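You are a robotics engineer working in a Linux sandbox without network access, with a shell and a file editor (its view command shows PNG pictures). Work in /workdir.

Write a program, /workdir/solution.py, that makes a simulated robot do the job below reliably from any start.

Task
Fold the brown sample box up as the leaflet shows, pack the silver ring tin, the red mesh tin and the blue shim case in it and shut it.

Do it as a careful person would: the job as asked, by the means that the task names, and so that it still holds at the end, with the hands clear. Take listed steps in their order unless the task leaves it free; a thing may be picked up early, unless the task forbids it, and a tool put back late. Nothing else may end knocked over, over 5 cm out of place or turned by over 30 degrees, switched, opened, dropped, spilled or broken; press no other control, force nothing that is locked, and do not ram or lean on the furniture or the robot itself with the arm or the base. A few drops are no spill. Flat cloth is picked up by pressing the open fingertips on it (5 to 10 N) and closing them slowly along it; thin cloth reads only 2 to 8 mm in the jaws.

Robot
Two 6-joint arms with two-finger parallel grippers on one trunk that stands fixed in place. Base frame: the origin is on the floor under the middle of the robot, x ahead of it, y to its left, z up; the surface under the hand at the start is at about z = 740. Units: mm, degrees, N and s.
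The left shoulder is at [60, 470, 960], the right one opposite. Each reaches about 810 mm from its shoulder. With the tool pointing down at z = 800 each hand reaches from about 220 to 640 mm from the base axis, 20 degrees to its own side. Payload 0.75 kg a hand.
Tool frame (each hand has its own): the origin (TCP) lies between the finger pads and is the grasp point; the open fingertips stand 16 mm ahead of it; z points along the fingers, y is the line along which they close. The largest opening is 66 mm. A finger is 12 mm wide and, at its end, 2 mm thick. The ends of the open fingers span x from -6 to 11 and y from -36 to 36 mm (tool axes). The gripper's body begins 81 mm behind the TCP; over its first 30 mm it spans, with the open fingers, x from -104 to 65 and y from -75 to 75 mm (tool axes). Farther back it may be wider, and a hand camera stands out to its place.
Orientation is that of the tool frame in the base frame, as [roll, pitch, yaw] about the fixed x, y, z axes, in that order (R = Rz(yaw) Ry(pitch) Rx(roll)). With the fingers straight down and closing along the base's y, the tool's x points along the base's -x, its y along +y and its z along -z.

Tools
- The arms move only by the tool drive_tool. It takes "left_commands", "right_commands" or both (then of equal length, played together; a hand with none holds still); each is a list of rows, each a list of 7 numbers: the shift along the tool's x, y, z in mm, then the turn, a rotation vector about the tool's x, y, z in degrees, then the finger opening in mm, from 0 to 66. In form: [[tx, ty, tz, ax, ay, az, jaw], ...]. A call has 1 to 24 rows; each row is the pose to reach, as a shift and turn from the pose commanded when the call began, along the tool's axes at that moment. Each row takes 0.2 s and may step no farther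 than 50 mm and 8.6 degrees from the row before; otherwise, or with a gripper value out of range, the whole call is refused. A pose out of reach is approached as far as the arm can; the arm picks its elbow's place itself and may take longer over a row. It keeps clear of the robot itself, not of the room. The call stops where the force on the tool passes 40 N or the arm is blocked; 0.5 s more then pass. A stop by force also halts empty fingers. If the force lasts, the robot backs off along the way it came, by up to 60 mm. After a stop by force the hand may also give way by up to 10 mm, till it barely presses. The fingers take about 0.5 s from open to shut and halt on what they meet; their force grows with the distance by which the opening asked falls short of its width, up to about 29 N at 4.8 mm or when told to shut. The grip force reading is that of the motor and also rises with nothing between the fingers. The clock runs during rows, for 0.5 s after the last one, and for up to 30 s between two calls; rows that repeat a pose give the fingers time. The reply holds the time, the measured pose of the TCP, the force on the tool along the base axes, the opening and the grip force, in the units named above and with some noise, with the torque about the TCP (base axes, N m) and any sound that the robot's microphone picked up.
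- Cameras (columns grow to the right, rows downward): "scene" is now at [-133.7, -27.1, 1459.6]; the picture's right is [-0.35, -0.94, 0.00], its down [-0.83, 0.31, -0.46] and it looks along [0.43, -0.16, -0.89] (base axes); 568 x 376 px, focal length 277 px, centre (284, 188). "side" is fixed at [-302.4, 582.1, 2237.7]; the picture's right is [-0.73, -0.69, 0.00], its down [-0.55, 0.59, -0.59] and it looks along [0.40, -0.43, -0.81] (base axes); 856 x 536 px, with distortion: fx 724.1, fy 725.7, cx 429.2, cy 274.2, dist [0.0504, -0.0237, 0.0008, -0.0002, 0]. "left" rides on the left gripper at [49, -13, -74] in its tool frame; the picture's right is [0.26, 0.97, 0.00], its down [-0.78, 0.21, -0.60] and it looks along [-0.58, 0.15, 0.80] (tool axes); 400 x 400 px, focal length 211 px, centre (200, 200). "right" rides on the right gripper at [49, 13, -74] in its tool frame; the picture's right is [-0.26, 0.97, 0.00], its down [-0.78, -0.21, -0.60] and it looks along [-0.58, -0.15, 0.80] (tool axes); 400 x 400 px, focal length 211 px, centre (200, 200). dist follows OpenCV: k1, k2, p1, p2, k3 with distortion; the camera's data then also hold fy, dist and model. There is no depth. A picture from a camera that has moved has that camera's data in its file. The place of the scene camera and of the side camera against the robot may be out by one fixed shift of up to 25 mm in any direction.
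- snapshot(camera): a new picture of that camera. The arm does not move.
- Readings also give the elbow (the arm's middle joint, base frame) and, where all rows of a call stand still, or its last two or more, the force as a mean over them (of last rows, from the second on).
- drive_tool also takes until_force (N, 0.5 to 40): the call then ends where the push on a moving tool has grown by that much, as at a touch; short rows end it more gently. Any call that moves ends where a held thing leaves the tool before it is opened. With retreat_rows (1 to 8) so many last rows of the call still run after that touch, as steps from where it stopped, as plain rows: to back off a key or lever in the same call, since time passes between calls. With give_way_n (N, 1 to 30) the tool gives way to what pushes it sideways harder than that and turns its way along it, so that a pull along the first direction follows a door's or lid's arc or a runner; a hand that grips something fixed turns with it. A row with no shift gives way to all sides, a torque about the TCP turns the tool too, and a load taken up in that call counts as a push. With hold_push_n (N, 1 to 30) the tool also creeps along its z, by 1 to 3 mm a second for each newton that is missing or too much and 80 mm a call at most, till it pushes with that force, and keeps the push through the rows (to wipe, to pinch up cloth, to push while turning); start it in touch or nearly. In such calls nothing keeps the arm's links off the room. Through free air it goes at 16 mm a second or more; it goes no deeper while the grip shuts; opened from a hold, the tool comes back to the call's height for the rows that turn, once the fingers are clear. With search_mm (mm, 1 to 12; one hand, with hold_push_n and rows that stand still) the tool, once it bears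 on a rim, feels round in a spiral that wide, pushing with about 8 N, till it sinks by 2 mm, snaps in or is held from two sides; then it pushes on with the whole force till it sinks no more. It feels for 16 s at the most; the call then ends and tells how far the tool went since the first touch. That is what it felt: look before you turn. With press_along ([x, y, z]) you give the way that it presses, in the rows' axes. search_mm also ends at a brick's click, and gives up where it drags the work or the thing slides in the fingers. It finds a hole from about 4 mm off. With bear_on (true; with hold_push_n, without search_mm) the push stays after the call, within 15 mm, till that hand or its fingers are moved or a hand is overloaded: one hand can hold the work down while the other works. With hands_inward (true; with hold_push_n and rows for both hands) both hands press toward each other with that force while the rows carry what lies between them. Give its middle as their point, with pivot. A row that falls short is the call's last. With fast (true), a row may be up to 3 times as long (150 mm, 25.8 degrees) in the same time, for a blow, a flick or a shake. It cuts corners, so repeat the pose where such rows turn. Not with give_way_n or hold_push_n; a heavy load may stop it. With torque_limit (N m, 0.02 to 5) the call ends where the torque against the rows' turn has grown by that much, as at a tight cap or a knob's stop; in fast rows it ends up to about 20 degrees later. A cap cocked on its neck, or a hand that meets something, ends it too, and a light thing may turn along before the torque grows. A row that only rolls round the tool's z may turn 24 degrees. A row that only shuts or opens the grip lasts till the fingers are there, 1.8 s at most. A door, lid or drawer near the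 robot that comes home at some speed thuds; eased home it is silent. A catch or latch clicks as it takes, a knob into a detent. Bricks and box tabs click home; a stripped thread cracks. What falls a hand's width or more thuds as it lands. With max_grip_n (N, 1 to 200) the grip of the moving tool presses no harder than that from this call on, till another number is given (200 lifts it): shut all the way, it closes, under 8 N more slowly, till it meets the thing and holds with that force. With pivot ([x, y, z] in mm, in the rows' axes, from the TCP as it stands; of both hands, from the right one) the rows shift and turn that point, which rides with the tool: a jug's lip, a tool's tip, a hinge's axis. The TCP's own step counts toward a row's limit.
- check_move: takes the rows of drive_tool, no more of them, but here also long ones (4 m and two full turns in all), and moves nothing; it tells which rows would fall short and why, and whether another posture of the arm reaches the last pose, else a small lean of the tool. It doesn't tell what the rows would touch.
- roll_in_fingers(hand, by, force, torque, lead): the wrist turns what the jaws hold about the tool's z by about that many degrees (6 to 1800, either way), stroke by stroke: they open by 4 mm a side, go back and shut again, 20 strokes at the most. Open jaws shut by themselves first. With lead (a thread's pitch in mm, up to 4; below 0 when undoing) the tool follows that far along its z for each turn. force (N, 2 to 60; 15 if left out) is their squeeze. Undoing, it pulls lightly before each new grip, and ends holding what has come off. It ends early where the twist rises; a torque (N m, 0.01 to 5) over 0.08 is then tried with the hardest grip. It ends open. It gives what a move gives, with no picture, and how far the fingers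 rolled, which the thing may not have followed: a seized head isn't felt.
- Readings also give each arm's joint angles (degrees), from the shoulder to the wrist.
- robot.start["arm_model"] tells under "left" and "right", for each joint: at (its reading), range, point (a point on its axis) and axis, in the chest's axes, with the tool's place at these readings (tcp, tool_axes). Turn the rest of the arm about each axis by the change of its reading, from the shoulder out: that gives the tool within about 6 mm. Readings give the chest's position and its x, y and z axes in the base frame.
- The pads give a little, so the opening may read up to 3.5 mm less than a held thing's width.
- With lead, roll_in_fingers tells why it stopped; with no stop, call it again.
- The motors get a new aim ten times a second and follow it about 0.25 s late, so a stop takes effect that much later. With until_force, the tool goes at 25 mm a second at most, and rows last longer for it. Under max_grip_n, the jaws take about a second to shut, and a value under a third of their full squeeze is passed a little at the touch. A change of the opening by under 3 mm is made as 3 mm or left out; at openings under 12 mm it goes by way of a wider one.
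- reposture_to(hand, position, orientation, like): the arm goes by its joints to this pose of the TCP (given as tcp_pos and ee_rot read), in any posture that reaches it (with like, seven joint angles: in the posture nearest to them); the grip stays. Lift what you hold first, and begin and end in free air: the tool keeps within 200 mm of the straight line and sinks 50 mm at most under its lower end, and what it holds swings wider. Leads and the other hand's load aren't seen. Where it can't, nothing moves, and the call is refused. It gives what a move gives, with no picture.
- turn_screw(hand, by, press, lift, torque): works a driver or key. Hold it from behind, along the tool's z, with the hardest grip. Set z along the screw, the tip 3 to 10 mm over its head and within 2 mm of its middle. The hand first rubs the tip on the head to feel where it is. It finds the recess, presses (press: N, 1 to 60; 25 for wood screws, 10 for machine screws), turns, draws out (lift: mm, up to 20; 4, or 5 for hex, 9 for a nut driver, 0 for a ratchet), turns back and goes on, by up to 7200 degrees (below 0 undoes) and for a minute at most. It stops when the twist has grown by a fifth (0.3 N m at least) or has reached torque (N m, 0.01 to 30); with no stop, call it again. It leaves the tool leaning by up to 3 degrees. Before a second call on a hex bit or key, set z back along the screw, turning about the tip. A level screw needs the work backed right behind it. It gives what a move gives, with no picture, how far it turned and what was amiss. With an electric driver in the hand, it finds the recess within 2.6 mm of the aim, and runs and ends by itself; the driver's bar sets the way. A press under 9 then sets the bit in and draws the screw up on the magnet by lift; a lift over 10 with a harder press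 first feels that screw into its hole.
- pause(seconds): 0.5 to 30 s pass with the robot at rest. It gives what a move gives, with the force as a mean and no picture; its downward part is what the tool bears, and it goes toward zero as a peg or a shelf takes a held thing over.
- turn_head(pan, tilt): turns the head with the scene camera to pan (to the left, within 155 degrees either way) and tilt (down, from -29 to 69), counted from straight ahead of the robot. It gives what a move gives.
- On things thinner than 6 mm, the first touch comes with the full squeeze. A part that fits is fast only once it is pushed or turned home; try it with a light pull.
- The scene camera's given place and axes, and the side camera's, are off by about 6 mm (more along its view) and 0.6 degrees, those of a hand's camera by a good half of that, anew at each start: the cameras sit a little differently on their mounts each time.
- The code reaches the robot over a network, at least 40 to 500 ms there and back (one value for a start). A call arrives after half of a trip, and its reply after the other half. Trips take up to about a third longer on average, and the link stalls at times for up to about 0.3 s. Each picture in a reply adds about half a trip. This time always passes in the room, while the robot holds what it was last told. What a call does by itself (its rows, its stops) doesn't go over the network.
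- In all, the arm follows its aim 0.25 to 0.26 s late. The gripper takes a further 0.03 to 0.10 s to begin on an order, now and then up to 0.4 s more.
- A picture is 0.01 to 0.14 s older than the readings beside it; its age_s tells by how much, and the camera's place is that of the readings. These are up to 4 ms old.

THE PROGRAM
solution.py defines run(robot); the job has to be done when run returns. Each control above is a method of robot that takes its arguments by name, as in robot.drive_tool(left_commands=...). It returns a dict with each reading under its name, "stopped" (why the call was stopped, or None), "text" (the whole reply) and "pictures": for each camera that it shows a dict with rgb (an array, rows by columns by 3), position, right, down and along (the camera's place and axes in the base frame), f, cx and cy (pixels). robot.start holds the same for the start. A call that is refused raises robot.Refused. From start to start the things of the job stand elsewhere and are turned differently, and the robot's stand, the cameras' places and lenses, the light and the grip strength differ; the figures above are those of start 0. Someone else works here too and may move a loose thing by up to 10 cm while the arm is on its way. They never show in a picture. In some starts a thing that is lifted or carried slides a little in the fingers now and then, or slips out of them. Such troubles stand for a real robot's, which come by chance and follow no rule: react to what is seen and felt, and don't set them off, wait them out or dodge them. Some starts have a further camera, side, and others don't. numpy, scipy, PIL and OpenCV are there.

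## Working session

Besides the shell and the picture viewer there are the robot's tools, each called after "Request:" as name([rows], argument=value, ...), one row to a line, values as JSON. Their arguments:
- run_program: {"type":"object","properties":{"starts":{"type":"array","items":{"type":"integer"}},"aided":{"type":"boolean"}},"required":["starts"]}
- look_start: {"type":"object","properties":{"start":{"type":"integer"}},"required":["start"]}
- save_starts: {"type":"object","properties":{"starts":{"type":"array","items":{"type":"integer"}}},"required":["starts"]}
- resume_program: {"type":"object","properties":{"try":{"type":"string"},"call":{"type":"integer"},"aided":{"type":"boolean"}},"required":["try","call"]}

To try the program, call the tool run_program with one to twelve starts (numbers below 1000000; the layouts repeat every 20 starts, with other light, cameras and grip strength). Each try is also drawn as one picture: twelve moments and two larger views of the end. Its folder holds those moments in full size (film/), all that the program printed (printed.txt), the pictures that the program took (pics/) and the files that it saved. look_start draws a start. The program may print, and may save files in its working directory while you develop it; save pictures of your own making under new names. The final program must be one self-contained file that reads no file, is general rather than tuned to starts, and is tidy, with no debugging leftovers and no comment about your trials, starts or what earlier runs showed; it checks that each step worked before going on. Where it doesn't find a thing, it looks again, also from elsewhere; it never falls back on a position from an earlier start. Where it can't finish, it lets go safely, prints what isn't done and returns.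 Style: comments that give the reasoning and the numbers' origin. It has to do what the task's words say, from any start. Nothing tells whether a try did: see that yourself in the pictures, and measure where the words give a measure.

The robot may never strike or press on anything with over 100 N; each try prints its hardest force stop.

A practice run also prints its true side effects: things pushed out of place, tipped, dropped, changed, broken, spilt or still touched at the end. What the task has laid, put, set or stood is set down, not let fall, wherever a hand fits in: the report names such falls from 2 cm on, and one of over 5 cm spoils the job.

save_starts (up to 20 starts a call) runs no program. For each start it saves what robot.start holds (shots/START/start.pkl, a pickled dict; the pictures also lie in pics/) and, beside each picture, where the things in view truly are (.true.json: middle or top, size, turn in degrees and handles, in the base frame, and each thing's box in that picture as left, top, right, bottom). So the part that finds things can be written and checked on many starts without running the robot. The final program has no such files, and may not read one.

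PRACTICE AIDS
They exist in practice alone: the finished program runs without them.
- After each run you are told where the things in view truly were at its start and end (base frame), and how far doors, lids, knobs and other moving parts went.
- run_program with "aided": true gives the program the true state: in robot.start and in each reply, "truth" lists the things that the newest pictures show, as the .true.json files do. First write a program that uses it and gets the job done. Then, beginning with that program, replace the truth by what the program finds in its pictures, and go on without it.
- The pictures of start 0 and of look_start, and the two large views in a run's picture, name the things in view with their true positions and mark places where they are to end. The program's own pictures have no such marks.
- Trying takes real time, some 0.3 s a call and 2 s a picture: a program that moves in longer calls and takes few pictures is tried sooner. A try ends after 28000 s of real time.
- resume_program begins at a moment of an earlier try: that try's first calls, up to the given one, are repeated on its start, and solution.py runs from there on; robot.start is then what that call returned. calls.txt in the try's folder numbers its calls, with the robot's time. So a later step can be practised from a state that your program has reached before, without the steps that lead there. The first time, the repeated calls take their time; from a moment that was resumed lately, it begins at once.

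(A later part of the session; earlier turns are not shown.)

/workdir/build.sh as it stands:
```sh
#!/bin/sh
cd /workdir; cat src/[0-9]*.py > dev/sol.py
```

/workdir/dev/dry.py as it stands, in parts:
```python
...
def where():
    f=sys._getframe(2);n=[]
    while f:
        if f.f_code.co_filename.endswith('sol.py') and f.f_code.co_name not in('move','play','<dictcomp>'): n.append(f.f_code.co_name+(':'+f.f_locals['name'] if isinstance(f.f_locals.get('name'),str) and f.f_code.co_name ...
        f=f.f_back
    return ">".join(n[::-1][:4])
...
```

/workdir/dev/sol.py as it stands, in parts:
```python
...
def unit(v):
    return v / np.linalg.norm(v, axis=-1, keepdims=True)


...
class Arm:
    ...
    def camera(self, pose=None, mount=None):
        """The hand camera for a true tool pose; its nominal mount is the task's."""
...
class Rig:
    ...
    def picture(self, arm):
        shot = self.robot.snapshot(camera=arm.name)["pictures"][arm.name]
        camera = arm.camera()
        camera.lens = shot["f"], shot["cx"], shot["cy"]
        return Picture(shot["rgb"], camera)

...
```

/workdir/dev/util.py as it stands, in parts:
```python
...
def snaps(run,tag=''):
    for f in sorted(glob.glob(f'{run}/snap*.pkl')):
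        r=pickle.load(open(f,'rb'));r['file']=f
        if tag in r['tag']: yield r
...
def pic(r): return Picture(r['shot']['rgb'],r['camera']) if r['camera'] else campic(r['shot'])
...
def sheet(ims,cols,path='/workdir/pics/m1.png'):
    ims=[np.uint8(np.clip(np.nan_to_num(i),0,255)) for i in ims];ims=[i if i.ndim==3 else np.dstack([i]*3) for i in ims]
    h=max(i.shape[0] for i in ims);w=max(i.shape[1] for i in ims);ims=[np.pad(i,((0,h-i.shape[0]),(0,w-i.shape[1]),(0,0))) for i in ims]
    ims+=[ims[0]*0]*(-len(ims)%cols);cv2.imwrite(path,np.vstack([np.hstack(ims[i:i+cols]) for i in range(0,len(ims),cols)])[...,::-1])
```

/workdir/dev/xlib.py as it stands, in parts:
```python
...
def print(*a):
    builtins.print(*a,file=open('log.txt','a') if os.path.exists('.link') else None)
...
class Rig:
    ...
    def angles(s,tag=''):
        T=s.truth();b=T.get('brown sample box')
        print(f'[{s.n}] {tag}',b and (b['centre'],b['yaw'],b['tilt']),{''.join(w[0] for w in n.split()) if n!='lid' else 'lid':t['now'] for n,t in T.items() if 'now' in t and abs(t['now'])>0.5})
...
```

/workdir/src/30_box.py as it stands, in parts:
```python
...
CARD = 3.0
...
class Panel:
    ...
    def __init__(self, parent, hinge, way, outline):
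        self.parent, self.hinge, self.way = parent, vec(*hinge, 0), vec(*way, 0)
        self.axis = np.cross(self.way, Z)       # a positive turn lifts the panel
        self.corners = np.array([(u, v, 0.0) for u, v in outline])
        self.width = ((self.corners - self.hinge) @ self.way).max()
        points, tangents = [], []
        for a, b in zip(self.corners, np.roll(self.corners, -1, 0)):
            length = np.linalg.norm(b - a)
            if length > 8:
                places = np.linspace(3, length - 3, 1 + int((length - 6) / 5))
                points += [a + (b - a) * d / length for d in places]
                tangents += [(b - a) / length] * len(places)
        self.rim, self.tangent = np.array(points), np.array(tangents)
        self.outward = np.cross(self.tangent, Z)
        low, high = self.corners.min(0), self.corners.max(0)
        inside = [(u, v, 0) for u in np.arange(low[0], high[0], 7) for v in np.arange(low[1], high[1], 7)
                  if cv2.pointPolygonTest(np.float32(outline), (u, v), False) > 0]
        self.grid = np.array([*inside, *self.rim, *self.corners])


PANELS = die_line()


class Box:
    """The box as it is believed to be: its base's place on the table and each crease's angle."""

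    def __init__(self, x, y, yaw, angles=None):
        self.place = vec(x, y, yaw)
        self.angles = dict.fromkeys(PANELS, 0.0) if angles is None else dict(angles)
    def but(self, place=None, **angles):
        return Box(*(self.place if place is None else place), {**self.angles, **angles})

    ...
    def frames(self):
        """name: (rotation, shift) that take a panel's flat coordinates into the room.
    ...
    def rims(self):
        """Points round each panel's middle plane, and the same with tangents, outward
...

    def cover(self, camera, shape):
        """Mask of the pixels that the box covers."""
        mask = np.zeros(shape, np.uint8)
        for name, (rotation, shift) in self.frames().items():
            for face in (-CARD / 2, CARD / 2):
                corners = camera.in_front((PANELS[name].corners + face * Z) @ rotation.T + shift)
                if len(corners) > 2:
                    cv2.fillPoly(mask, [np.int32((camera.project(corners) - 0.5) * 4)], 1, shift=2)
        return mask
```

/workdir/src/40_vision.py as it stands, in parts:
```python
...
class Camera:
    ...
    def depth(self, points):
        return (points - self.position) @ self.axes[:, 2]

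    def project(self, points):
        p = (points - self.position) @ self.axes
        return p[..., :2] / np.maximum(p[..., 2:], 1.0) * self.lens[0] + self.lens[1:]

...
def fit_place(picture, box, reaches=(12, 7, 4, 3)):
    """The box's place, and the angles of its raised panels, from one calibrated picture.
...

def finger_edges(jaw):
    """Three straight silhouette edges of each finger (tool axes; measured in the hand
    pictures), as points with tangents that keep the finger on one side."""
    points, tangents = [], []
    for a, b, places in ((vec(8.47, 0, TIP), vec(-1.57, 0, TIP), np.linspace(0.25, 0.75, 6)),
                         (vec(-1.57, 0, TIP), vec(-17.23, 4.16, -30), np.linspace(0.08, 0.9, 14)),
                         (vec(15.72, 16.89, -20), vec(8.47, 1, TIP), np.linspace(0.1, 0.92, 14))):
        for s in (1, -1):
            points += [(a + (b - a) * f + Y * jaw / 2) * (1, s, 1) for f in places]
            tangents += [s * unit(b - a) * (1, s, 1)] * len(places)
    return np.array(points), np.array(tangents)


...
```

```bash
cd /workdir && cat > dev/v1.py <<'E'
from util import *
L=[]
for run in sorted(glob.glob('runs/0[1-5]*_start0')):
    for r in snaps(run):
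        if 'n' in r and r['camera'] is not None and isinstance(r.get('T'),dict):
            a={k:round(t['now']) for k,t in r['T'].items() if 'now' in t and abs(t['now'])>2}
            if a: L.append((r['file'],r['cam'],r['tag'],a))
print(len(L))
pickle.dump(L,open('dev/snaplist.pkl','wb'))
sh=lambda n:''.join(w[0] for w in n.split()) if ' ' in n else n
for i,l in enumerate(L): print(i,l[0][5:8],l[0][-8:-4],l[1][0],l[2][:22],' '.join(f'{sh(k)}{v}' for k,v in l[3].items())[-70:])
E
python3 dev/v1.py
```

```text
119
0 015 0133 r k1<play rs12
1 015 0140 r k1<play rs9
2 022 0122 r raise_side<sides rs29
3 022 0129 r look_from<measure rs85 rbe-8 rfe-8
4 022 0136 l look_from<measure rs85 rbe-8 rfe-8
5 022 0146 l raise_side<sides ls28 rs85 rbe-8 rfe-8
6 022 0153 l look_from<measure lbe-9 ls85 lfe-9 rs85 rbe-8 rfe-8
7 022 0160 l look_from<measure lbe-9 ls85 lfe-9 rs85 rbe-8 rfe-8
8 022 0168 l look_from<measure lbe-9 ls85 rs85 rbe-8 rfe-8
9 022 0176 r look_from<measure lbe-9 ls85 rs85 rbe-8 rfe-8
10 022 0184 r look_from<measure lbe-9 ls85 rs85 rbe-8 rfe17
11 022 0191 l look_from<measure lbe-9 ls85 rs85 rbe-8 rfe17
12 022 0199 l look_from<measure lbe80 ls85 rs85 rbe-8 rfe17
13 022 0207 r look_from<measure lbe80 ls85 rs85 rbe-8 rfe17
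14 022 0215 r look_from<measure lbe80 ls85 rs85 rbe72 rfe17
15 023 0160 l look_from<measure lbe-9 ls85 lfe-9 rs85 rbe-8 rfe-8
16 023 0167 l look_from<measure lbe-9 ls77 lfe88 rs85 rbe-8 rfe-8
17 023 0175 r look_from<measure lbe-9 ls77 lfe88 rs85 rbe-8 rfe-8
18 023 0182 r look_from<measure lbe-9 ls77 lfe88 rs75 rbe-8 rfe83
19 023 0189 l look_from<measure lbe-9 ls77 lfe88 rs75 rbe-8 rfe83
20 023 0197 l look_from<measure lbe84 ls74 lfe88 rs75 rbe-8 rfe83
21 023 0205 r look_from<measure lbe84 ls74 lfe88 rs75 rbe-8 rfe83
22 023 0214 r look_from<measure lbe84 ls74 lfe88 rs76 rbe84 rfe83
23 024 0226 r look_from<find_box lbe84 ls74 lfe88 rs76 rbe84 rfe83
24 024 0236 r look_from<find_box lbe84 ls74 lfe88 rs76 rbe84 rfe83
25 024 0248 r look_from<find_box lbe84 ls74 lfe88 rs76 rbe84 rfe83
26 024 0260 r look_from<find_box lbe84 ls74 lfe88 rs76 rbe84 rfe83
27 025 0227 r look_from<find_box lbe84 ls74 lfe88 rs76 rbe84 rfe83
28 025 0232 r look_from<measure lbe84 ls72 lfe88 rs76 rbe84 rfe83
29 025 0240 r raise_front<<module> lbe84 ls72 lfe88 rs76 rbe84 rfe83
30 025 0248 r raise_front<<module> lbe84 ls72 lfe88 rs76 rbe84 rfe83
31 025 0254 r raise_front<<module> lbe84 ls72 lfe88 rs76 rbe84 rfe83
32 025 0262 r raise_front<<module> lbe84 ls72 lfe88 rs76 rbe84 rfe83 top7
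33 026 0232 r look_from<measure lbe84 ls74 lfe88 rs76 rbe84 rfe83
34 028 0234 r look_from<measure lbe84 ls74 lfe88 rs76 rbe84 rfe83
35 028 0242 r start_fold<raise_front lbe84 ls74 lfe88 rs76 rbe84 rfe83 top7
36 028 0248 r start_fold<raise_front lbe84 ls74 lfe88 rs76 rbe84 rfe83 front8 top9
37 028 0256 r look_from<measure lbe84 ls69 lfe91 rs69 rbe84 rfe90 front66 top27
38 029 0225 l look_from<measure lbe84 ls86 lfe88 rs76 rbe84 rfe83
39 029 0237 r look_from<measure lbe84 ls86 lfe88 rs85 rbe84 rfe83
40 029 0250 r look_from<find_box lbe84 ls86 lfe88 rs85 rbe84 rfe83
41 029 0256 r look_from<measure lbe84 ls86 lfe88 rs85 rbe84 rfe83
42 029 0264 r start_fold<raise_front lbe84 ls86 lfe88 rs85 rbe84 rfe83 top3
43 029 0271 r start_fold<raise_front lbe84 ls86 lfe88 rs85 rbe84 rfe83 top8
44 029 0277 r start_fold<raise_front lbe84 ls86 lfe88 rs85 rbe84 rfe83 front9 top9
45 029 0290 r look_from<measure lbe84 ls86 lfe88 rs84 rbe84 rfe83 front42 top10
46 030 0256 r look_from<measure lbe84 ls86 lfe88 rs85 rbe84 rfe83
47 030 0280 r look_from<measure lbe84 ls86 lfe88 rs85 rbe84 rfe83 top11
48 031 0256 r look_from<measure lbe84 ls86 lfe88 rs85 rbe84 rfe83
49 031 0266 r start_fold<crease_roll lbe84 ls86 lfe88 rs85 rbe84 rfe83 top21 inner3
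50 031 0283 r look_from<measure lbe84 ls86 lfe88 rs85 rbe84 rfe83 front25 top54 inner4
51 032 0295 r look_from<measure lbe84 ls85 lfe88 rs85 rbe84 rfe67 front9 top64 inner3
52 032 0315 r look_from<measure lbe84 ls83 lfe88 rs80 rbe84 rfe83 front14 top84 inner4
53 033 0296 r look_from<measure lbe84 ls81 lfe88 rs82 rbe84 rfe83 front54 top52 inner4
54 034 0291 r look_from<measure lbe84 ls86 lfe88 rs84 rbe84 rfe83 front52 top53 inner4
55 035 0312 r look_from<measure lbe84 ls86 lfe88 rs85 rbe84 rfe84 front52 top57 inner32
56 037 0317 r look_from<measure lbe84 ls86 lfe88 rs85 rbe84 rfe84 front52 top57 inner31
57 038 0313 r play<run lbe84 ls90 lfe90 rs90 rbe84 rfe90 front90 top97 inner59
58 038 0314 l play<run lbe84 ls90 lfe90 rs90 rbe84 rfe90 front90 top97 inner59
59 038 0322 r play<run lbe84 ls88 lfe90 rs88 rbe84 rfe90 front90 top73 inner108
60 038 0323 l play<run lbe84 ls88 lfe90 rs88 rbe84 rfe90 front90 top73 inner108
61 039 0326 r play<run lbe84 ls88 lfe90 rs88 rbe84 rfe90 front90 top76 inner102
62 039 0327 l play<run lbe84 ls88 lfe90 rs88 rbe84 rfe90 front90 top77 inner102
63 039 0337 r play<run lbe84 ls89 lfe90 rs89 rbe84 rfe90 front89 top91 inner88
64 039 0338 l play<run lbe84 ls89 lfe90 rs89 rbe84 rfe90 front89 top91 inner88
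65 040 0307 r look_from<measure lbe84 ls88 lfe90 rs88 rbe84 rfe90 front90 top70 inner107
66 040 0323 r look_from<find_box lbe84 ls88 lfe90 rs88 rbe84 rfe90 front89 top70 inner105
67 040 0335 r look_from<find_box lbe84 ls88 lfe90 rs88 rbe84 rfe90 front89 top70 inner105
68 040 0341 r look_from<measure lbe84 ls86 lfe88 rs86 rbe84 rfe90 front89 top70 inner62
69 040 0349 r start_fold<fold_wing lbe84 ls86 lfe88 rs86 rbe84 rfe90 front52 top70 inner62
70 040 0355 r start_fold<fold_wing lbe84 ls86 lfe88 rs86 rbe84 rfe90 front52 top70 inner62
71 040 0361 r start_fold<fold_wing lbe84 ls86 lfe88 rs86 rbe84 rfe90 front52 top70 inner62
72 040 0369 r start_fold<fold_wing lbe84 ls86 lfe88 rs86 rbe84 rfe90 front52 top70 inner62
73 040 0375 r start_fold<fold_wing lbe84 ls86 lfe88 rs86 rbe84 rfe90 front52 top70 inner62
74 041 0312 r look_from<measure lbe84 ls89 lfe90 rs89 rbe84 rfe90 front89 top91 inner88
75 042 0317 r look_from<find_box lbe84 ls89 lfe90 rs89 rbe84 rfe90 front89 top90 inner89
76 042 0325 r look_from<find_box lbe84 ls89 lfe90 rs89 rbe84 rfe90 front89 top90 inner90
77 042 0331 r look_from<measure lbe84 ls89 lfe90 rs89 rbe84 rfe90 front89 top90 inner90
78 042 0342 r exp<play lbe84 ls89 lfe90 rs89 rbe84 rfe90 front89 top90 inner90
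79 042 0346 r exp<play lbe84 ls89 lfe90 rs89 rbe84 rfe90 front89 top90 inner90
80 043 0331 r look_from<measure lbe84 ls89 lfe90 rs89 rbe84 rfe90 front89 top90 inner90
81 043 0340 r start_fold<fold_wing lbe84 ls89 lfe90 rs89 rbe84 rfe90 front89 top90 inner90
82 043 0347 r start_fold<fold_wing lbe84 ls89 lfe90 rs89 rbe84 rfe90 front89 top90 inner90
83 043 0356 r start_fold<fold_wing lbe84 ls89 lfe90 rs89 rbe84 rfe90 front89 top90 inner90
84 043 0364 r start_fold<fold_wing lbe84 ls89 lfe90 rs89 rbe84 rfe90 front89 top90 inner90
85 043 0371 r start_fold<fold_wing lbe84 ls89 lfe90 rs89 rbe84 rfe90 front89 top90 inner90
86 047 0329 r crease_back<exp lbe84 ls89 lfe90 rs89 rbe84 rfe90 front89 top90 inner91
87 047 0332 l crease_back<exp lbe84 ls89 lfe90 rs89 rbe84 rfe90 front89 top90 inner91
88 048 0352 l exp<play lbe84 ls89 lfe90 back6 rs89 rbe84 rfe90 front90 top90 inner91
89 048 0358 l exp<play lbe84 ls89 lfe90 back5 rs89 rbe84 rfe90 front90 top90 inner91
90 048 0364 l exp<play lbe84 ls89 lfe90 back5 rs89 rbe84 rfe90 front90 top90 inner91
91 048 0370 l exp<play lbe84 ls89 lfe90 back5 rs89 rbe84 rfe90 front90 top90 inner91
92 049 0329 r crease_back<<module> lbe84 ls89 lfe90 rs89 rbe84 rfe90 front89 top90 inner91
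93 049 0332 l crease_back<<module> lbe84 ls89 lfe90 rs89 rbe84 rfe90 front89 top90 inner91
94 050 0317 r look_from<find_box lbe84 ls89 lfe90 rs89 rbe84 rfe90 front89 top90 inner89
95 050 0325 r look_from<find_box lbe84 ls89 lfe90 rs89 rbe84 rfe90 front89 top89 inner90
96 050 0329 r crease_back<<module> lbe84 ls89 lfe90 rs89 rbe84 rfe90 front89 top89 inner91
97 051 0329 r crease_back<<module> lbe84 ls89 lfe90 rs89 rbe84 rfe90 front89 top89 inner91
98 051 0332 l crease_back<<module> lbe84 ls89 lfe90 back-2 rs89 rbe84 rfe90 front89 top89 inner91
99 051 0373 l look_from<measure lbe84 ls89 lw100 lfe90 back16 rs89 rbe84 rfe90 front89 top88 inner91
100 052 0375 l look_from<find_box lbe84 ls89 lw100 lfe90 back16 rs89 rbe84 rfe90 front89 top88 inner91
101 052 0389 l look_from<measure lbe84 ls89 lw100 lfe90 back17 rs89 rbe84 rfe90 front89 top88 inner91
102 052 0391 r look_from<find_box lbe84 ls89 lw100 lfe90 back17 rs89 rbe84 rfe90 front89 top88 inner91
103 052 0397 r look_from<find_box lbe84 ls89 lw100 lfe90 back18 rs89 rbe84 rfe90 front89 top87 inner92
104 052 0413 r look_from<measure 4 ls89 lw100 lfe90 back18 rs89 rbe84 rfe90 front89 top87 rw103 inner92
105 053 0329 r crease_back<<module> lbe84 ls89 lfe90 rs89 rbe84 rfe90 front89 top90 inner91
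106 053 0332 l crease_back<<module> lbe84 ls89 lfe90 back-2 rs89 rbe84 rfe90 front89 top89 inner91
107 053 0354 l look_from<measure lbe84 ls89 lw103 lfe90 back12 rs89 rbe84 rfe90 front89 top88 inner91
108 053 0368 l look_from<measure ls89 lw103 lfe90 back13 rs89 rbe84 rfe90 front89 top88 inner91 flap103
109 053 0370 r look_from<find_box ls89 lw103 lfe90 back13 rs89 rbe84 rfe90 front89 top88 inner91 flap103
110 053 0376 r look_from<find_box ls89 lw103 lfe90 back14 rs89 rbe84 rfe90 front89 top88 inner91 flap103
111 053 0394 r look_from<measure w103 lfe90 back14 rs89 rbe84 rfe90 front89 top88 rw103 inner91 flap103
112 054 0408 l look_from<measure w103 lfe90 back44 rs89 rbe85 rfe90 front89 top87 rw103 inner92 flap103
113 056 0353 l look_from<measure lbe84 ls89 lw89 lfe90 back13 rs89 rbe84 rfe90 front89 top88 inner91
114 056 0366 l look_from<measure 4 ls89 lw89 lfe90 back13 rs89 rbe84 rfe90 front89 top88 inner91 flap78
115 056 0368 r look_from<find_box 4 ls89 lw89 lfe90 back13 rs89 rbe84 rfe90 front89 top88 inner91 flap78
116 056 0375 r look_from<find_box 4 ls89 lw89 lfe90 back14 rs89 rbe84 rfe90 front89 top88 inner91 flap78
117 056 0391 r look_from<measure 9 lw89 lfe90 back14 rs89 rbe84 rfe90 front89 top88 rw96 inner91 flap78
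118 056 0405 l look_from<measure 9 lw89 lfe90 back46 rs89 rbe85 rfe90 front89 top87 rw96 inner92 flap78
```

```bash
cd /workdir && cat > dev/v2.py <<'E'
from util import *
L=pickle.load(open('dev/snaplist.pkl','rb'))
idx=[int(a) for a in sys.argv[1:]]
sheet([pickle.load(open(L[i][0],'rb'))['shot']['rgb'] for i in idx],4)
E
python3 dev/v2.py 2 3 16 20 49 50 54 65 74 113 114 118
```

```text
(no output)
```

View /workdir/pics/m1.png

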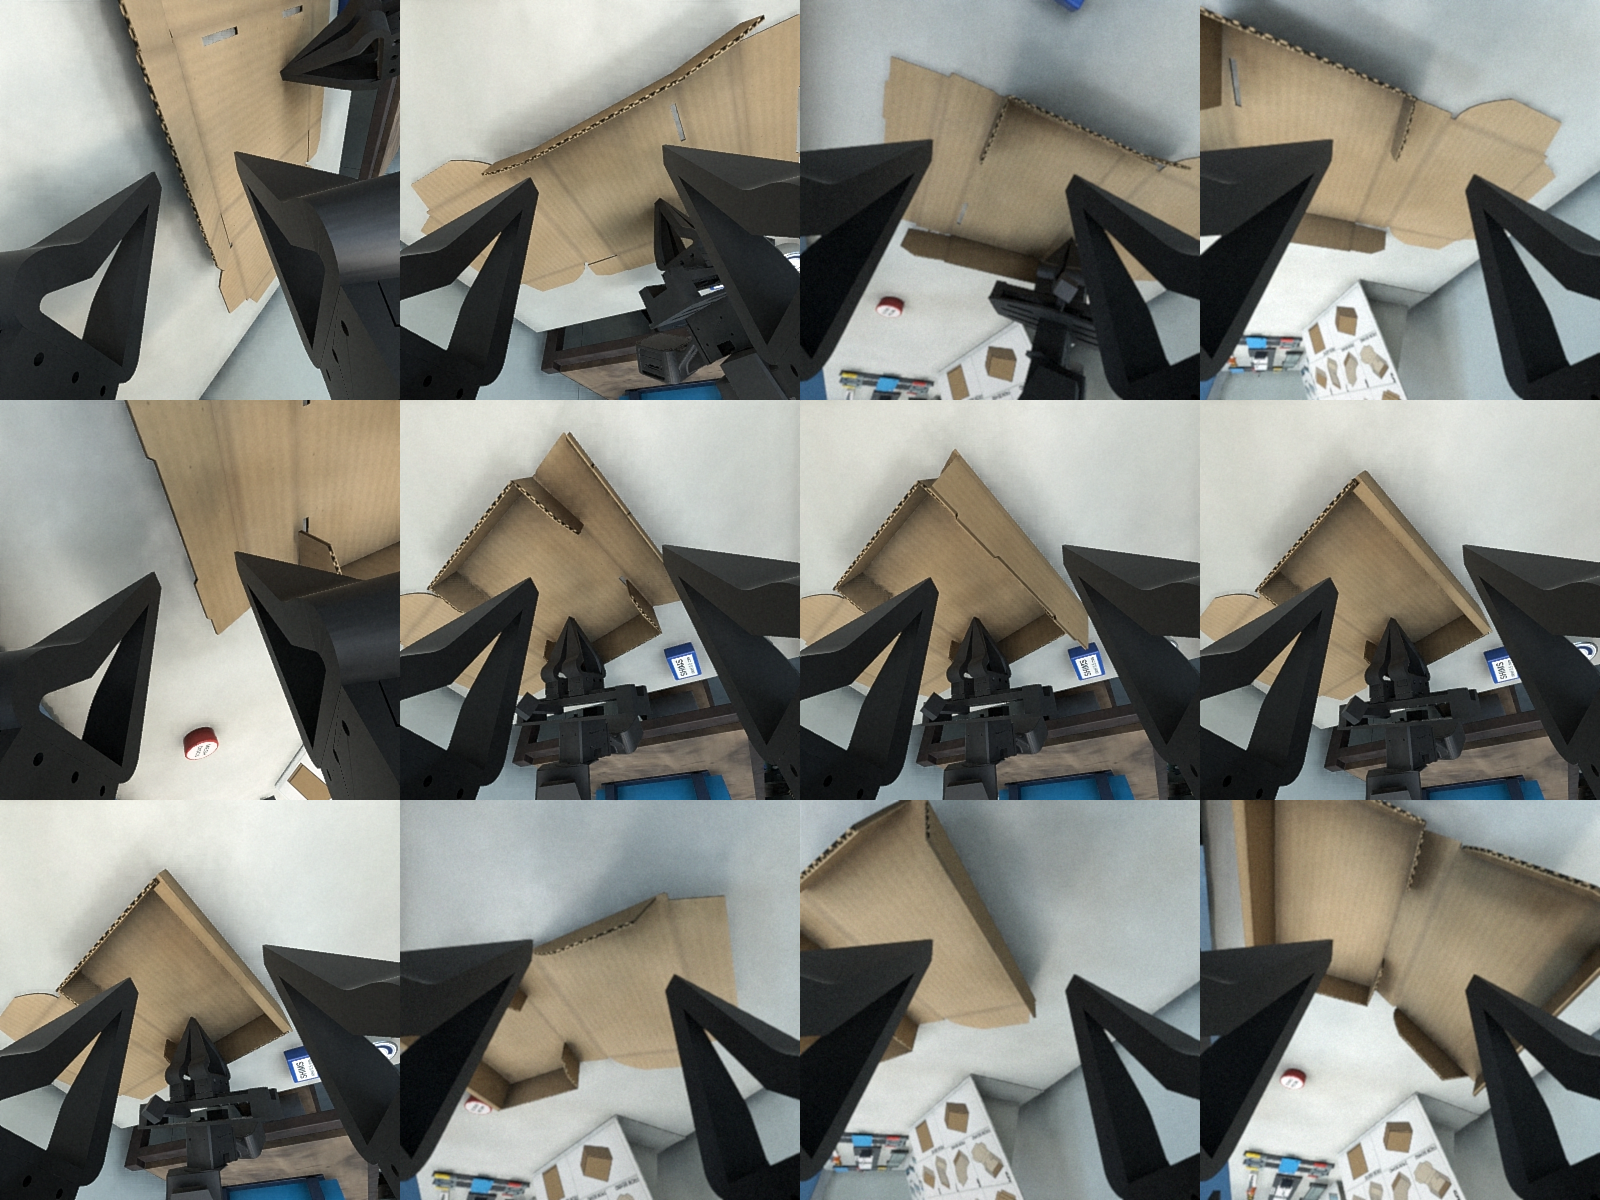

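```bash
cd /workdir && python3 - <<'E'
s=open('src/30_box.py').read()
s=s.replace('''        inside = [(u, v, 0) for u in np.arange(low[0], high[0], 7) for v in np.arange(low[1], high[1], 7)
                  if cv2.pointPolygonTest(np.float32(outline), (u, v), False) > 0]
        self.grid = np.array([*inside, *self.rim, *self.corners])
''','''        inside = [(u, v, 0) for u in np.arange(low[0], high[0], 7) for v in np.arange(low[1], high[1], 7)
                  if cv2.pointPolygonTest(np.float32(outline), (u, v), False) > 0]
        self.grid = np.array([*inside, *self.rim, *self.corners])
        hull = cv2.convexHull(np.float32(outline))[:, 0]
        sides = unit(np.roll(hull, -1, 0) - hull)[:, ::-1] * (1, -1)
        self.fence = np.vstack([sides.T, -(sides * hull).sum(1)])

    def blocks(self, eye, points):
        """Which of the points it hides from the eye (flat coordinates, outline taken as convex)."""
        beyond = points[:, 2] * np.sign(eye[2]) < -CARD / 2
        crossing = points + (eye - points) * (points[:, 2:] / np.where(beyond, points[:, 2] - eye[2], 1)[:, None])
        return beyond & ((crossing[:, :2] @ self.fence[:2] + self.fence[2]).max(1) < 0)
''')
s=s.replace('''    def cover(self, camera, shape):''','''    def hides(self, eye, points):
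        return np.any([PANELS[name].blocks((eye - shift) @ rotation, (points - shift) @ rotation)
                       for name, (rotation, shift) in self.frames().items()], 0)

    def cover(self, camera, shape):''')
open('src/30_box.py','w').write(s)
s=open('src/40_vision.py').read()
s=s.replace('''def finger_edges(jaw):''','''class Edges:
    """A picture's edges, of light and of colour, as evidence for a state of the box."""

    def __init__(self, picture):
        self.camera = picture.camera
        layers = [cv2.GaussianBlur(layer, (0, 0), 1.1) for layer in (np.log(picture.light + 15), 4 * picture.brown)]
        self.slopes = np.stack([np.stack(np.gradient(layer)[::-1], -1) for layer in layers], -2)
        # Wide dark patches are the robot; the flutes in the card's cut edges are dark, but narrow.
        robot = cv2.morphologyEx(np.uint8((picture.light < picture.dark) & (picture.brown < 0.07)),
                                 cv2.MORPH_OPEN, np.ones((4, 4)))
        self.open = cv2.dilate(robot, np.ones((9, 9))) == 0
        self.faint = 0.02 + 1.5 * np.median(np.linalg.norm(self.slopes[self.open], axis=(1, 2)))

    def support(self, box):
        """For each rim point of the box: how far the picture speaks for it (to 0.65) or
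        against it (to -0.35); 0 if it is not in view."""
        points, tangents, outward, normal = box.rims()
        sight = unit(points - self.camera.position)
        across = np.cross(sight, tangents)
        # Of the card's two faces, the one that shows farther out makes the contour.
        face = np.sign((across * outward).sum(1) * (across * normal).sum(1))
        pixels, normals = self.camera.normals(points + 0.4 * CARD * face[:, None] * normal, tangents)
        column, row = np.clip(pixels, 0, self.open.shape[0] - 1).astype(int).T
        seen = ((self.camera.depth(points) > 25) & (np.abs(pixels - self.open.shape[0] / 2).max(1) < 197)
                & self.open[row, column] & ~box.hides(self.camera.position, points))
        slopes = self.slopes[row, column]
        along = (np.einsum("nij,nj->ni", slopes, normals) ** 2).sum(1)
        strength = along / (0.6 * along + 0.4 * (slopes ** 2).sum((1, 2)) + self.faint ** 2)
        size = np.minimum(np.linalg.norm(across, axis=1) * 200 / np.maximum(self.camera.depth(points), 25), 1.3)
        return np.where(seen, (strength - 0.35) * size, 0)

    def best(self, boxes):
        return max(boxes, key=lambda box: self.support(box).sum())


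def fit_angles(picture, box, ranges):
    """The angles of some creases, each sought within its (low, high), with the box's place
    refined along with them. Creases in a chain are first tried in every combination."""
    edges = Edges(picture)
    grids = {name: np.arange(low, high + 1, 3.0) for name, (low, high) in ranges.items()}
    for name, grid in grids.items():
        child = next((other for other in grids if PANELS[other].parent == name), None)
        if child:
            box = edges.best(box.but(**{name: a, child: b}) for a in grid for b in grids[child][::2])
        box = edges.best(box.but(**{name: a}) for a in grid)
    for step in (1.5, 1, 0.6):
        for way in np.diag((1, 1, 0.4)):
            box = edges.best(box.but(box.place + d * step * way) for d in (0, -1, 1))
        for name in ranges:
            box = edges.best(box.but(**{name: box.angles[name] + d * step}) for d in (0, -1, 1, -2, 2))
    return box


def finger_edges(jaw):''')
open('src/40_vision.py','w').write(s)
E
./build.sh; cat > dev/v3.py <<'E'
from util import *
L=pickle.load(open('dev/snaplist.pkl','rb'))
def load(i):
    r=pickle.load(open(L[i][0],'rb'));true={k:t['now'] for k,t in r['T'].items() if 'now' in t}
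    b=r['box'];return r,Box(*b.place,{**dict.fromkeys(PANELS,0.0),**true}),true
def draw(p,b,zoom=1):
    e=Edges(p);s=e.support(b);im=np.ascontiguousarray(p.rgb.copy());im[~e.open]*=0.5
    im=cv2.resize(im,None,fx=zoom,fy=zoom)
    for q,v in zip(p.camera.project(b.rims()[0]),s):
        if v: cv2.circle(im,tuple(np.int32(q*zoom).tolist()),1,(0,255,0) if v>0 else (255,0,0),-1)
    return im
if __name__=='__main__':
  C={2:{'right side':(0,60)},0:{'right side':(0,60)},1:{'right side':(0,60)},5:{'left side':(0,60)},3:{'right side':(0,110)},6:{'left side':(0,110)},
   8:{'left side':(50,100),'left front ear':(-20,110)},10:{'right side':(50,100),'right front ear':(-20,110)},12:{'left side':(50,100),'left back ear':(-20,110)},14:{'right side':(50,100),'right back ear':(-20,110)},
   16:{'left side':(50,100),'left front ear':(-20,110)},18:{'right side':(50,100),'right front ear':(-20,110)},20:{'left side':(50,100),'left back ear':(-20,110)},22:{'right side':(50,100),'right back ear':(-20,110)},38:{'left side':(50,100)},39:{'right side':(50,100)}}
  for i in (29,35,36,42,43,44,49): C[i]={'front':(0,15),'top':(0,45),'inner':(0,12)}
  for i in (37,45,47,50,51,52,53,54,55,56,65,68,74): C[i]={'front':(0,93),'top':(0,100),'inner':(0,110)}
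  for i in (99,107,113): C[i]={'back':(0,27),'left wing':(0,120)}
  for i in (104,111,117): C[i]={'back':(0,27),'right wing':(0,120)}
  for i in (108,114): C[i]={'back':(0,27),'flap':(0,120)}
  for i in (112,118): C[i]={'back':(0,80),'lid':(-3,30)}
  ims=[]
  for i,rg in C.items():
    if sys.argv[1:] and str(i) not in sys.argv: continue
    r,b,true=load(i);p=pic(r);t=time.time()
    b0,share,n=fit_place(p,b);b0=b.but(b0.place,**{k:np.mean(v) if k!='inner' else 4 for k,v in rg.items()})
    f=fit_angles(p,b0,rg);e=Edges(p)
    print(i,{k:(round(true.get(k,0)),round(f.angles[k])) for k in rg},f.place-b0.place,round(e.support(b.but(b0.place)).sum()),round(e.support(f).sum()),round(e.faint,3),round(time.time()-t,1))
    ims.append(draw(p,f))
  sheet(ims[:12],4)
E
python3 dev/v3.py
```

```text
2 {'right side': (29, 16)} [ 0.   0.  -0.6] -6 2 0.03 0.3
0 {'right side': (12, 15)} [ 1.5   0.   -0.24] 14 19 0.03 0.3
1 {'right side': (9, 13)} [-2.1 -0.6  0. ] -6 -2 0.031 0.3
5 {'left side': (28, 6)} [1.5  0.   0.24] -5 -1 0.034 0.3
3 {'right side': (85, 83)} [-1.5  -0.6  -0.24] 63 75 0.031 0.3
6 {'left side': (85, 84)} [ 2.5  -0.6   0.24] 33 43 0.034 0.3
8 {'left side': (85, 86), 'left front ear': (2, 1)} [-3.1  0.   0. ] 56 62 0.032 1.6
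10 {'right side': (85, 74), 'right front ear': (17, 1)} [-0.5  0.   0.6] 102 113 0.028 1.6
12 {'left side': (85, 87), 'left back ear': (80, 78)} [-1.5  1.   0. ] 32 47 0.032 1.5
14 {'right side': (85, 85), 'right back ear': (72, 75)} [ 2.5 -0.6  0. ] 54 85 0.031 1.5
16 {'left side': (77, 80), 'left front ear': (88, 87)} [1.5  1.5  0.36] 52 62 0.033 1.5
18 {'right side': (75, 74), 'right front ear': (83, 85)} [-0.9  0.   0.6] 74 85 0.03 1.5
20 {'left side': (74, 74), 'left back ear': (84, 85)} [1.6 0.  0.4] 46 60 0.033 1.5
22 {'right side': (76, 77), 'right back ear': (84, 83)} [ 0.6 -1.   0. ] 46 57 0.031 1.4
38 {'left side': (86, 85)} [0.  0.  0.4] 78 81 0.033 0.3
39 {'right side': (85, 84)} [ 1.5  0.  -0.2] 97 111 0.031 0.3
29 {'front': (0, 1), 'top': (0, -5), 'inner': (0, 0)} [ 0.   -0.6   0.36] 14 17 0.029 0.7
35 {'front': (0, 0), 'top': (7, 2), 'inner': (-1, 6)} [0. 0. 0.] 17 18 0.029 0.6
36 {'front': (8, 13), 'top': (9, -3), 'inner': (0, 3)} [1.5 0.4 0. ] 18 24 0.029 0.7
42 {'front': (0, 2), 'top': (3, -2), 'inner': (-1, 1)} [ 0.  -0.6  0. ] 19 20 0.029 0.7
43 {'front': (2, 3), 'top': (8, -1), 'inner': (0, 6)} [0.  0.  0.6] 20 23 0.029 0.6
44 {'front': (9, 9), 'top': (9, 2), 'inner': (0, 6)} [0. 0. 0.] 23 25 0.029 0.6
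49 {'front': (1, 5), 'top': (21, 16), 'inner': (3, 2)} [0. 0. 0.] 20 25 0.029 0.7
37 {'front': (66, 81), 'top': (27, 0), 'inner': (2, 0)} [ 0.   0.  -0.6] 155 207 0.029 4.1
45 {'front': (42, 42), 'top': (10, 10), 'inner': (1, -2)} [0. 1. 0.] 112 115 0.029 4.2
47 {'front': (0, 76), 'top': (11, 87), 'inner': (2, 98)} [1.   3.1  0.44] -35 4 0.029 4.0
50 {'front': (25, 11), 'top': (54, 77), 'inner': (4, 0)} [ 0.    0.   -0.24] 147 172 0.03 4.1
51 {'front': (9, 11), 'top': (64, 64), 'inner': (3, -1)} [ 0.6   0.   -0.64] 140 155 0.03 4.0
52 {'front': (14, 5), 'top': (84, 88), 'inner': (4, 11)} [ 0.6  0.  -0.6] 146 171 0.029 4.3
53 {'front': (54, 54), 'top': (52, 26), 'inner': (4, 38)} [ 0.   0.  -0.6] 113 145 0.028 4.2
54 {'front': (52, 51), 'top': (53, 33), 'inner': (4, 27)} [ 0.  -1.  -0.2] 125 154 0.028 4.1
55 {'front': (52, 51), 'top': (57, 45), 'inner': (32, 57)} [0.  0.  0.6] 123 128 0.028 4.1
56 {'front': (52, 51), 'top': (57, 50), 'inner': (31, 43)} [0. 0. 0.] 117 126 0.028 4.0
65 {'front': (90, 81), 'top': (70, 57), 'inner': (107, 109)} [ 0.  -0.6  0. ] 169 187 0.027 4.1
68 {'front': (89, 0), 'top': (70, 0), 'inner': (62, 0)} [-1.1 -1.5  0. ] 38 53 0.028 4.2
74 {'front': (89, 81), 'top': (91, 3), 'inner': (88, -1)} [0. 0. 0.] 164 180 0.027 4.0
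99 {'back': (16, 15), 'left wing': (100, 102)} [0.4 1.  0. ] 103 114 0.03 0.5
107 {'back': (12, 11), 'left wing': (103, 104)} [0.6 1.  0. ] 102 112 0.031 0.5
113 {'back': (13, 11), 'left wing': (89, 90)} [1.  0.9 0. ] 95 112 0.031 0.5
104 {'back': (18, 18), 'right wing': (103, 103)} [-1.  0.  0.] 75 80 0.03 0.4
111 {'back': (14, 14), 'right wing': (103, 100)} [0. 0. 0.] 109 109 0.029 0.4
117 {'back': (14, 14), 'right wing': (96, 96)} [-0.6  0.   0. ] 112 119 0.03 0.4
108 {'back': (13, 12), 'flap': (103, 104)} [-1.5  0.   0. ] 81 101 0.032 0.5
114 {'back': (13, 12), 'flap': (78, 80)} [0. 0. 0.] 59 77 0.032 0.5
112 {'back': (44, 44), 'lid': (0, -2)} [1.1 1.5 0. ] 126 148 0.037 0.8
118 {'back': (46, 40), 'lid': (0, 9)} [1.5 0.6 0. ] 113 133 0.037 0.8
```

```bash
cd /workdir && cat > dev/v4.py <<'E'
from v3 import *
ims=[]
for i in map(int,sys.argv[1:]):
    r,b,true=load(i);p=pic(r);b0,share,n=fit_place(p,b);print(i,b0.place-b.place,share,n);ims.append(draw(p,b.but(b0.place),2)[:560] if i not in(2,5) else draw(p,b,2)[:560])
sheet(ims,2)
E
python3 dev/v4.py 2 5 50 54
```

```text
2 [-4.8  -1.03  0.43] 0.9625 77
5 [-4.01  2.68 -0.78] 1.0 70
50 [1.42 1.11 2.51] 0.9754098360655737 119
54 [-0.58 -0.32  0.1 ] 0.9696969696969697 160
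```

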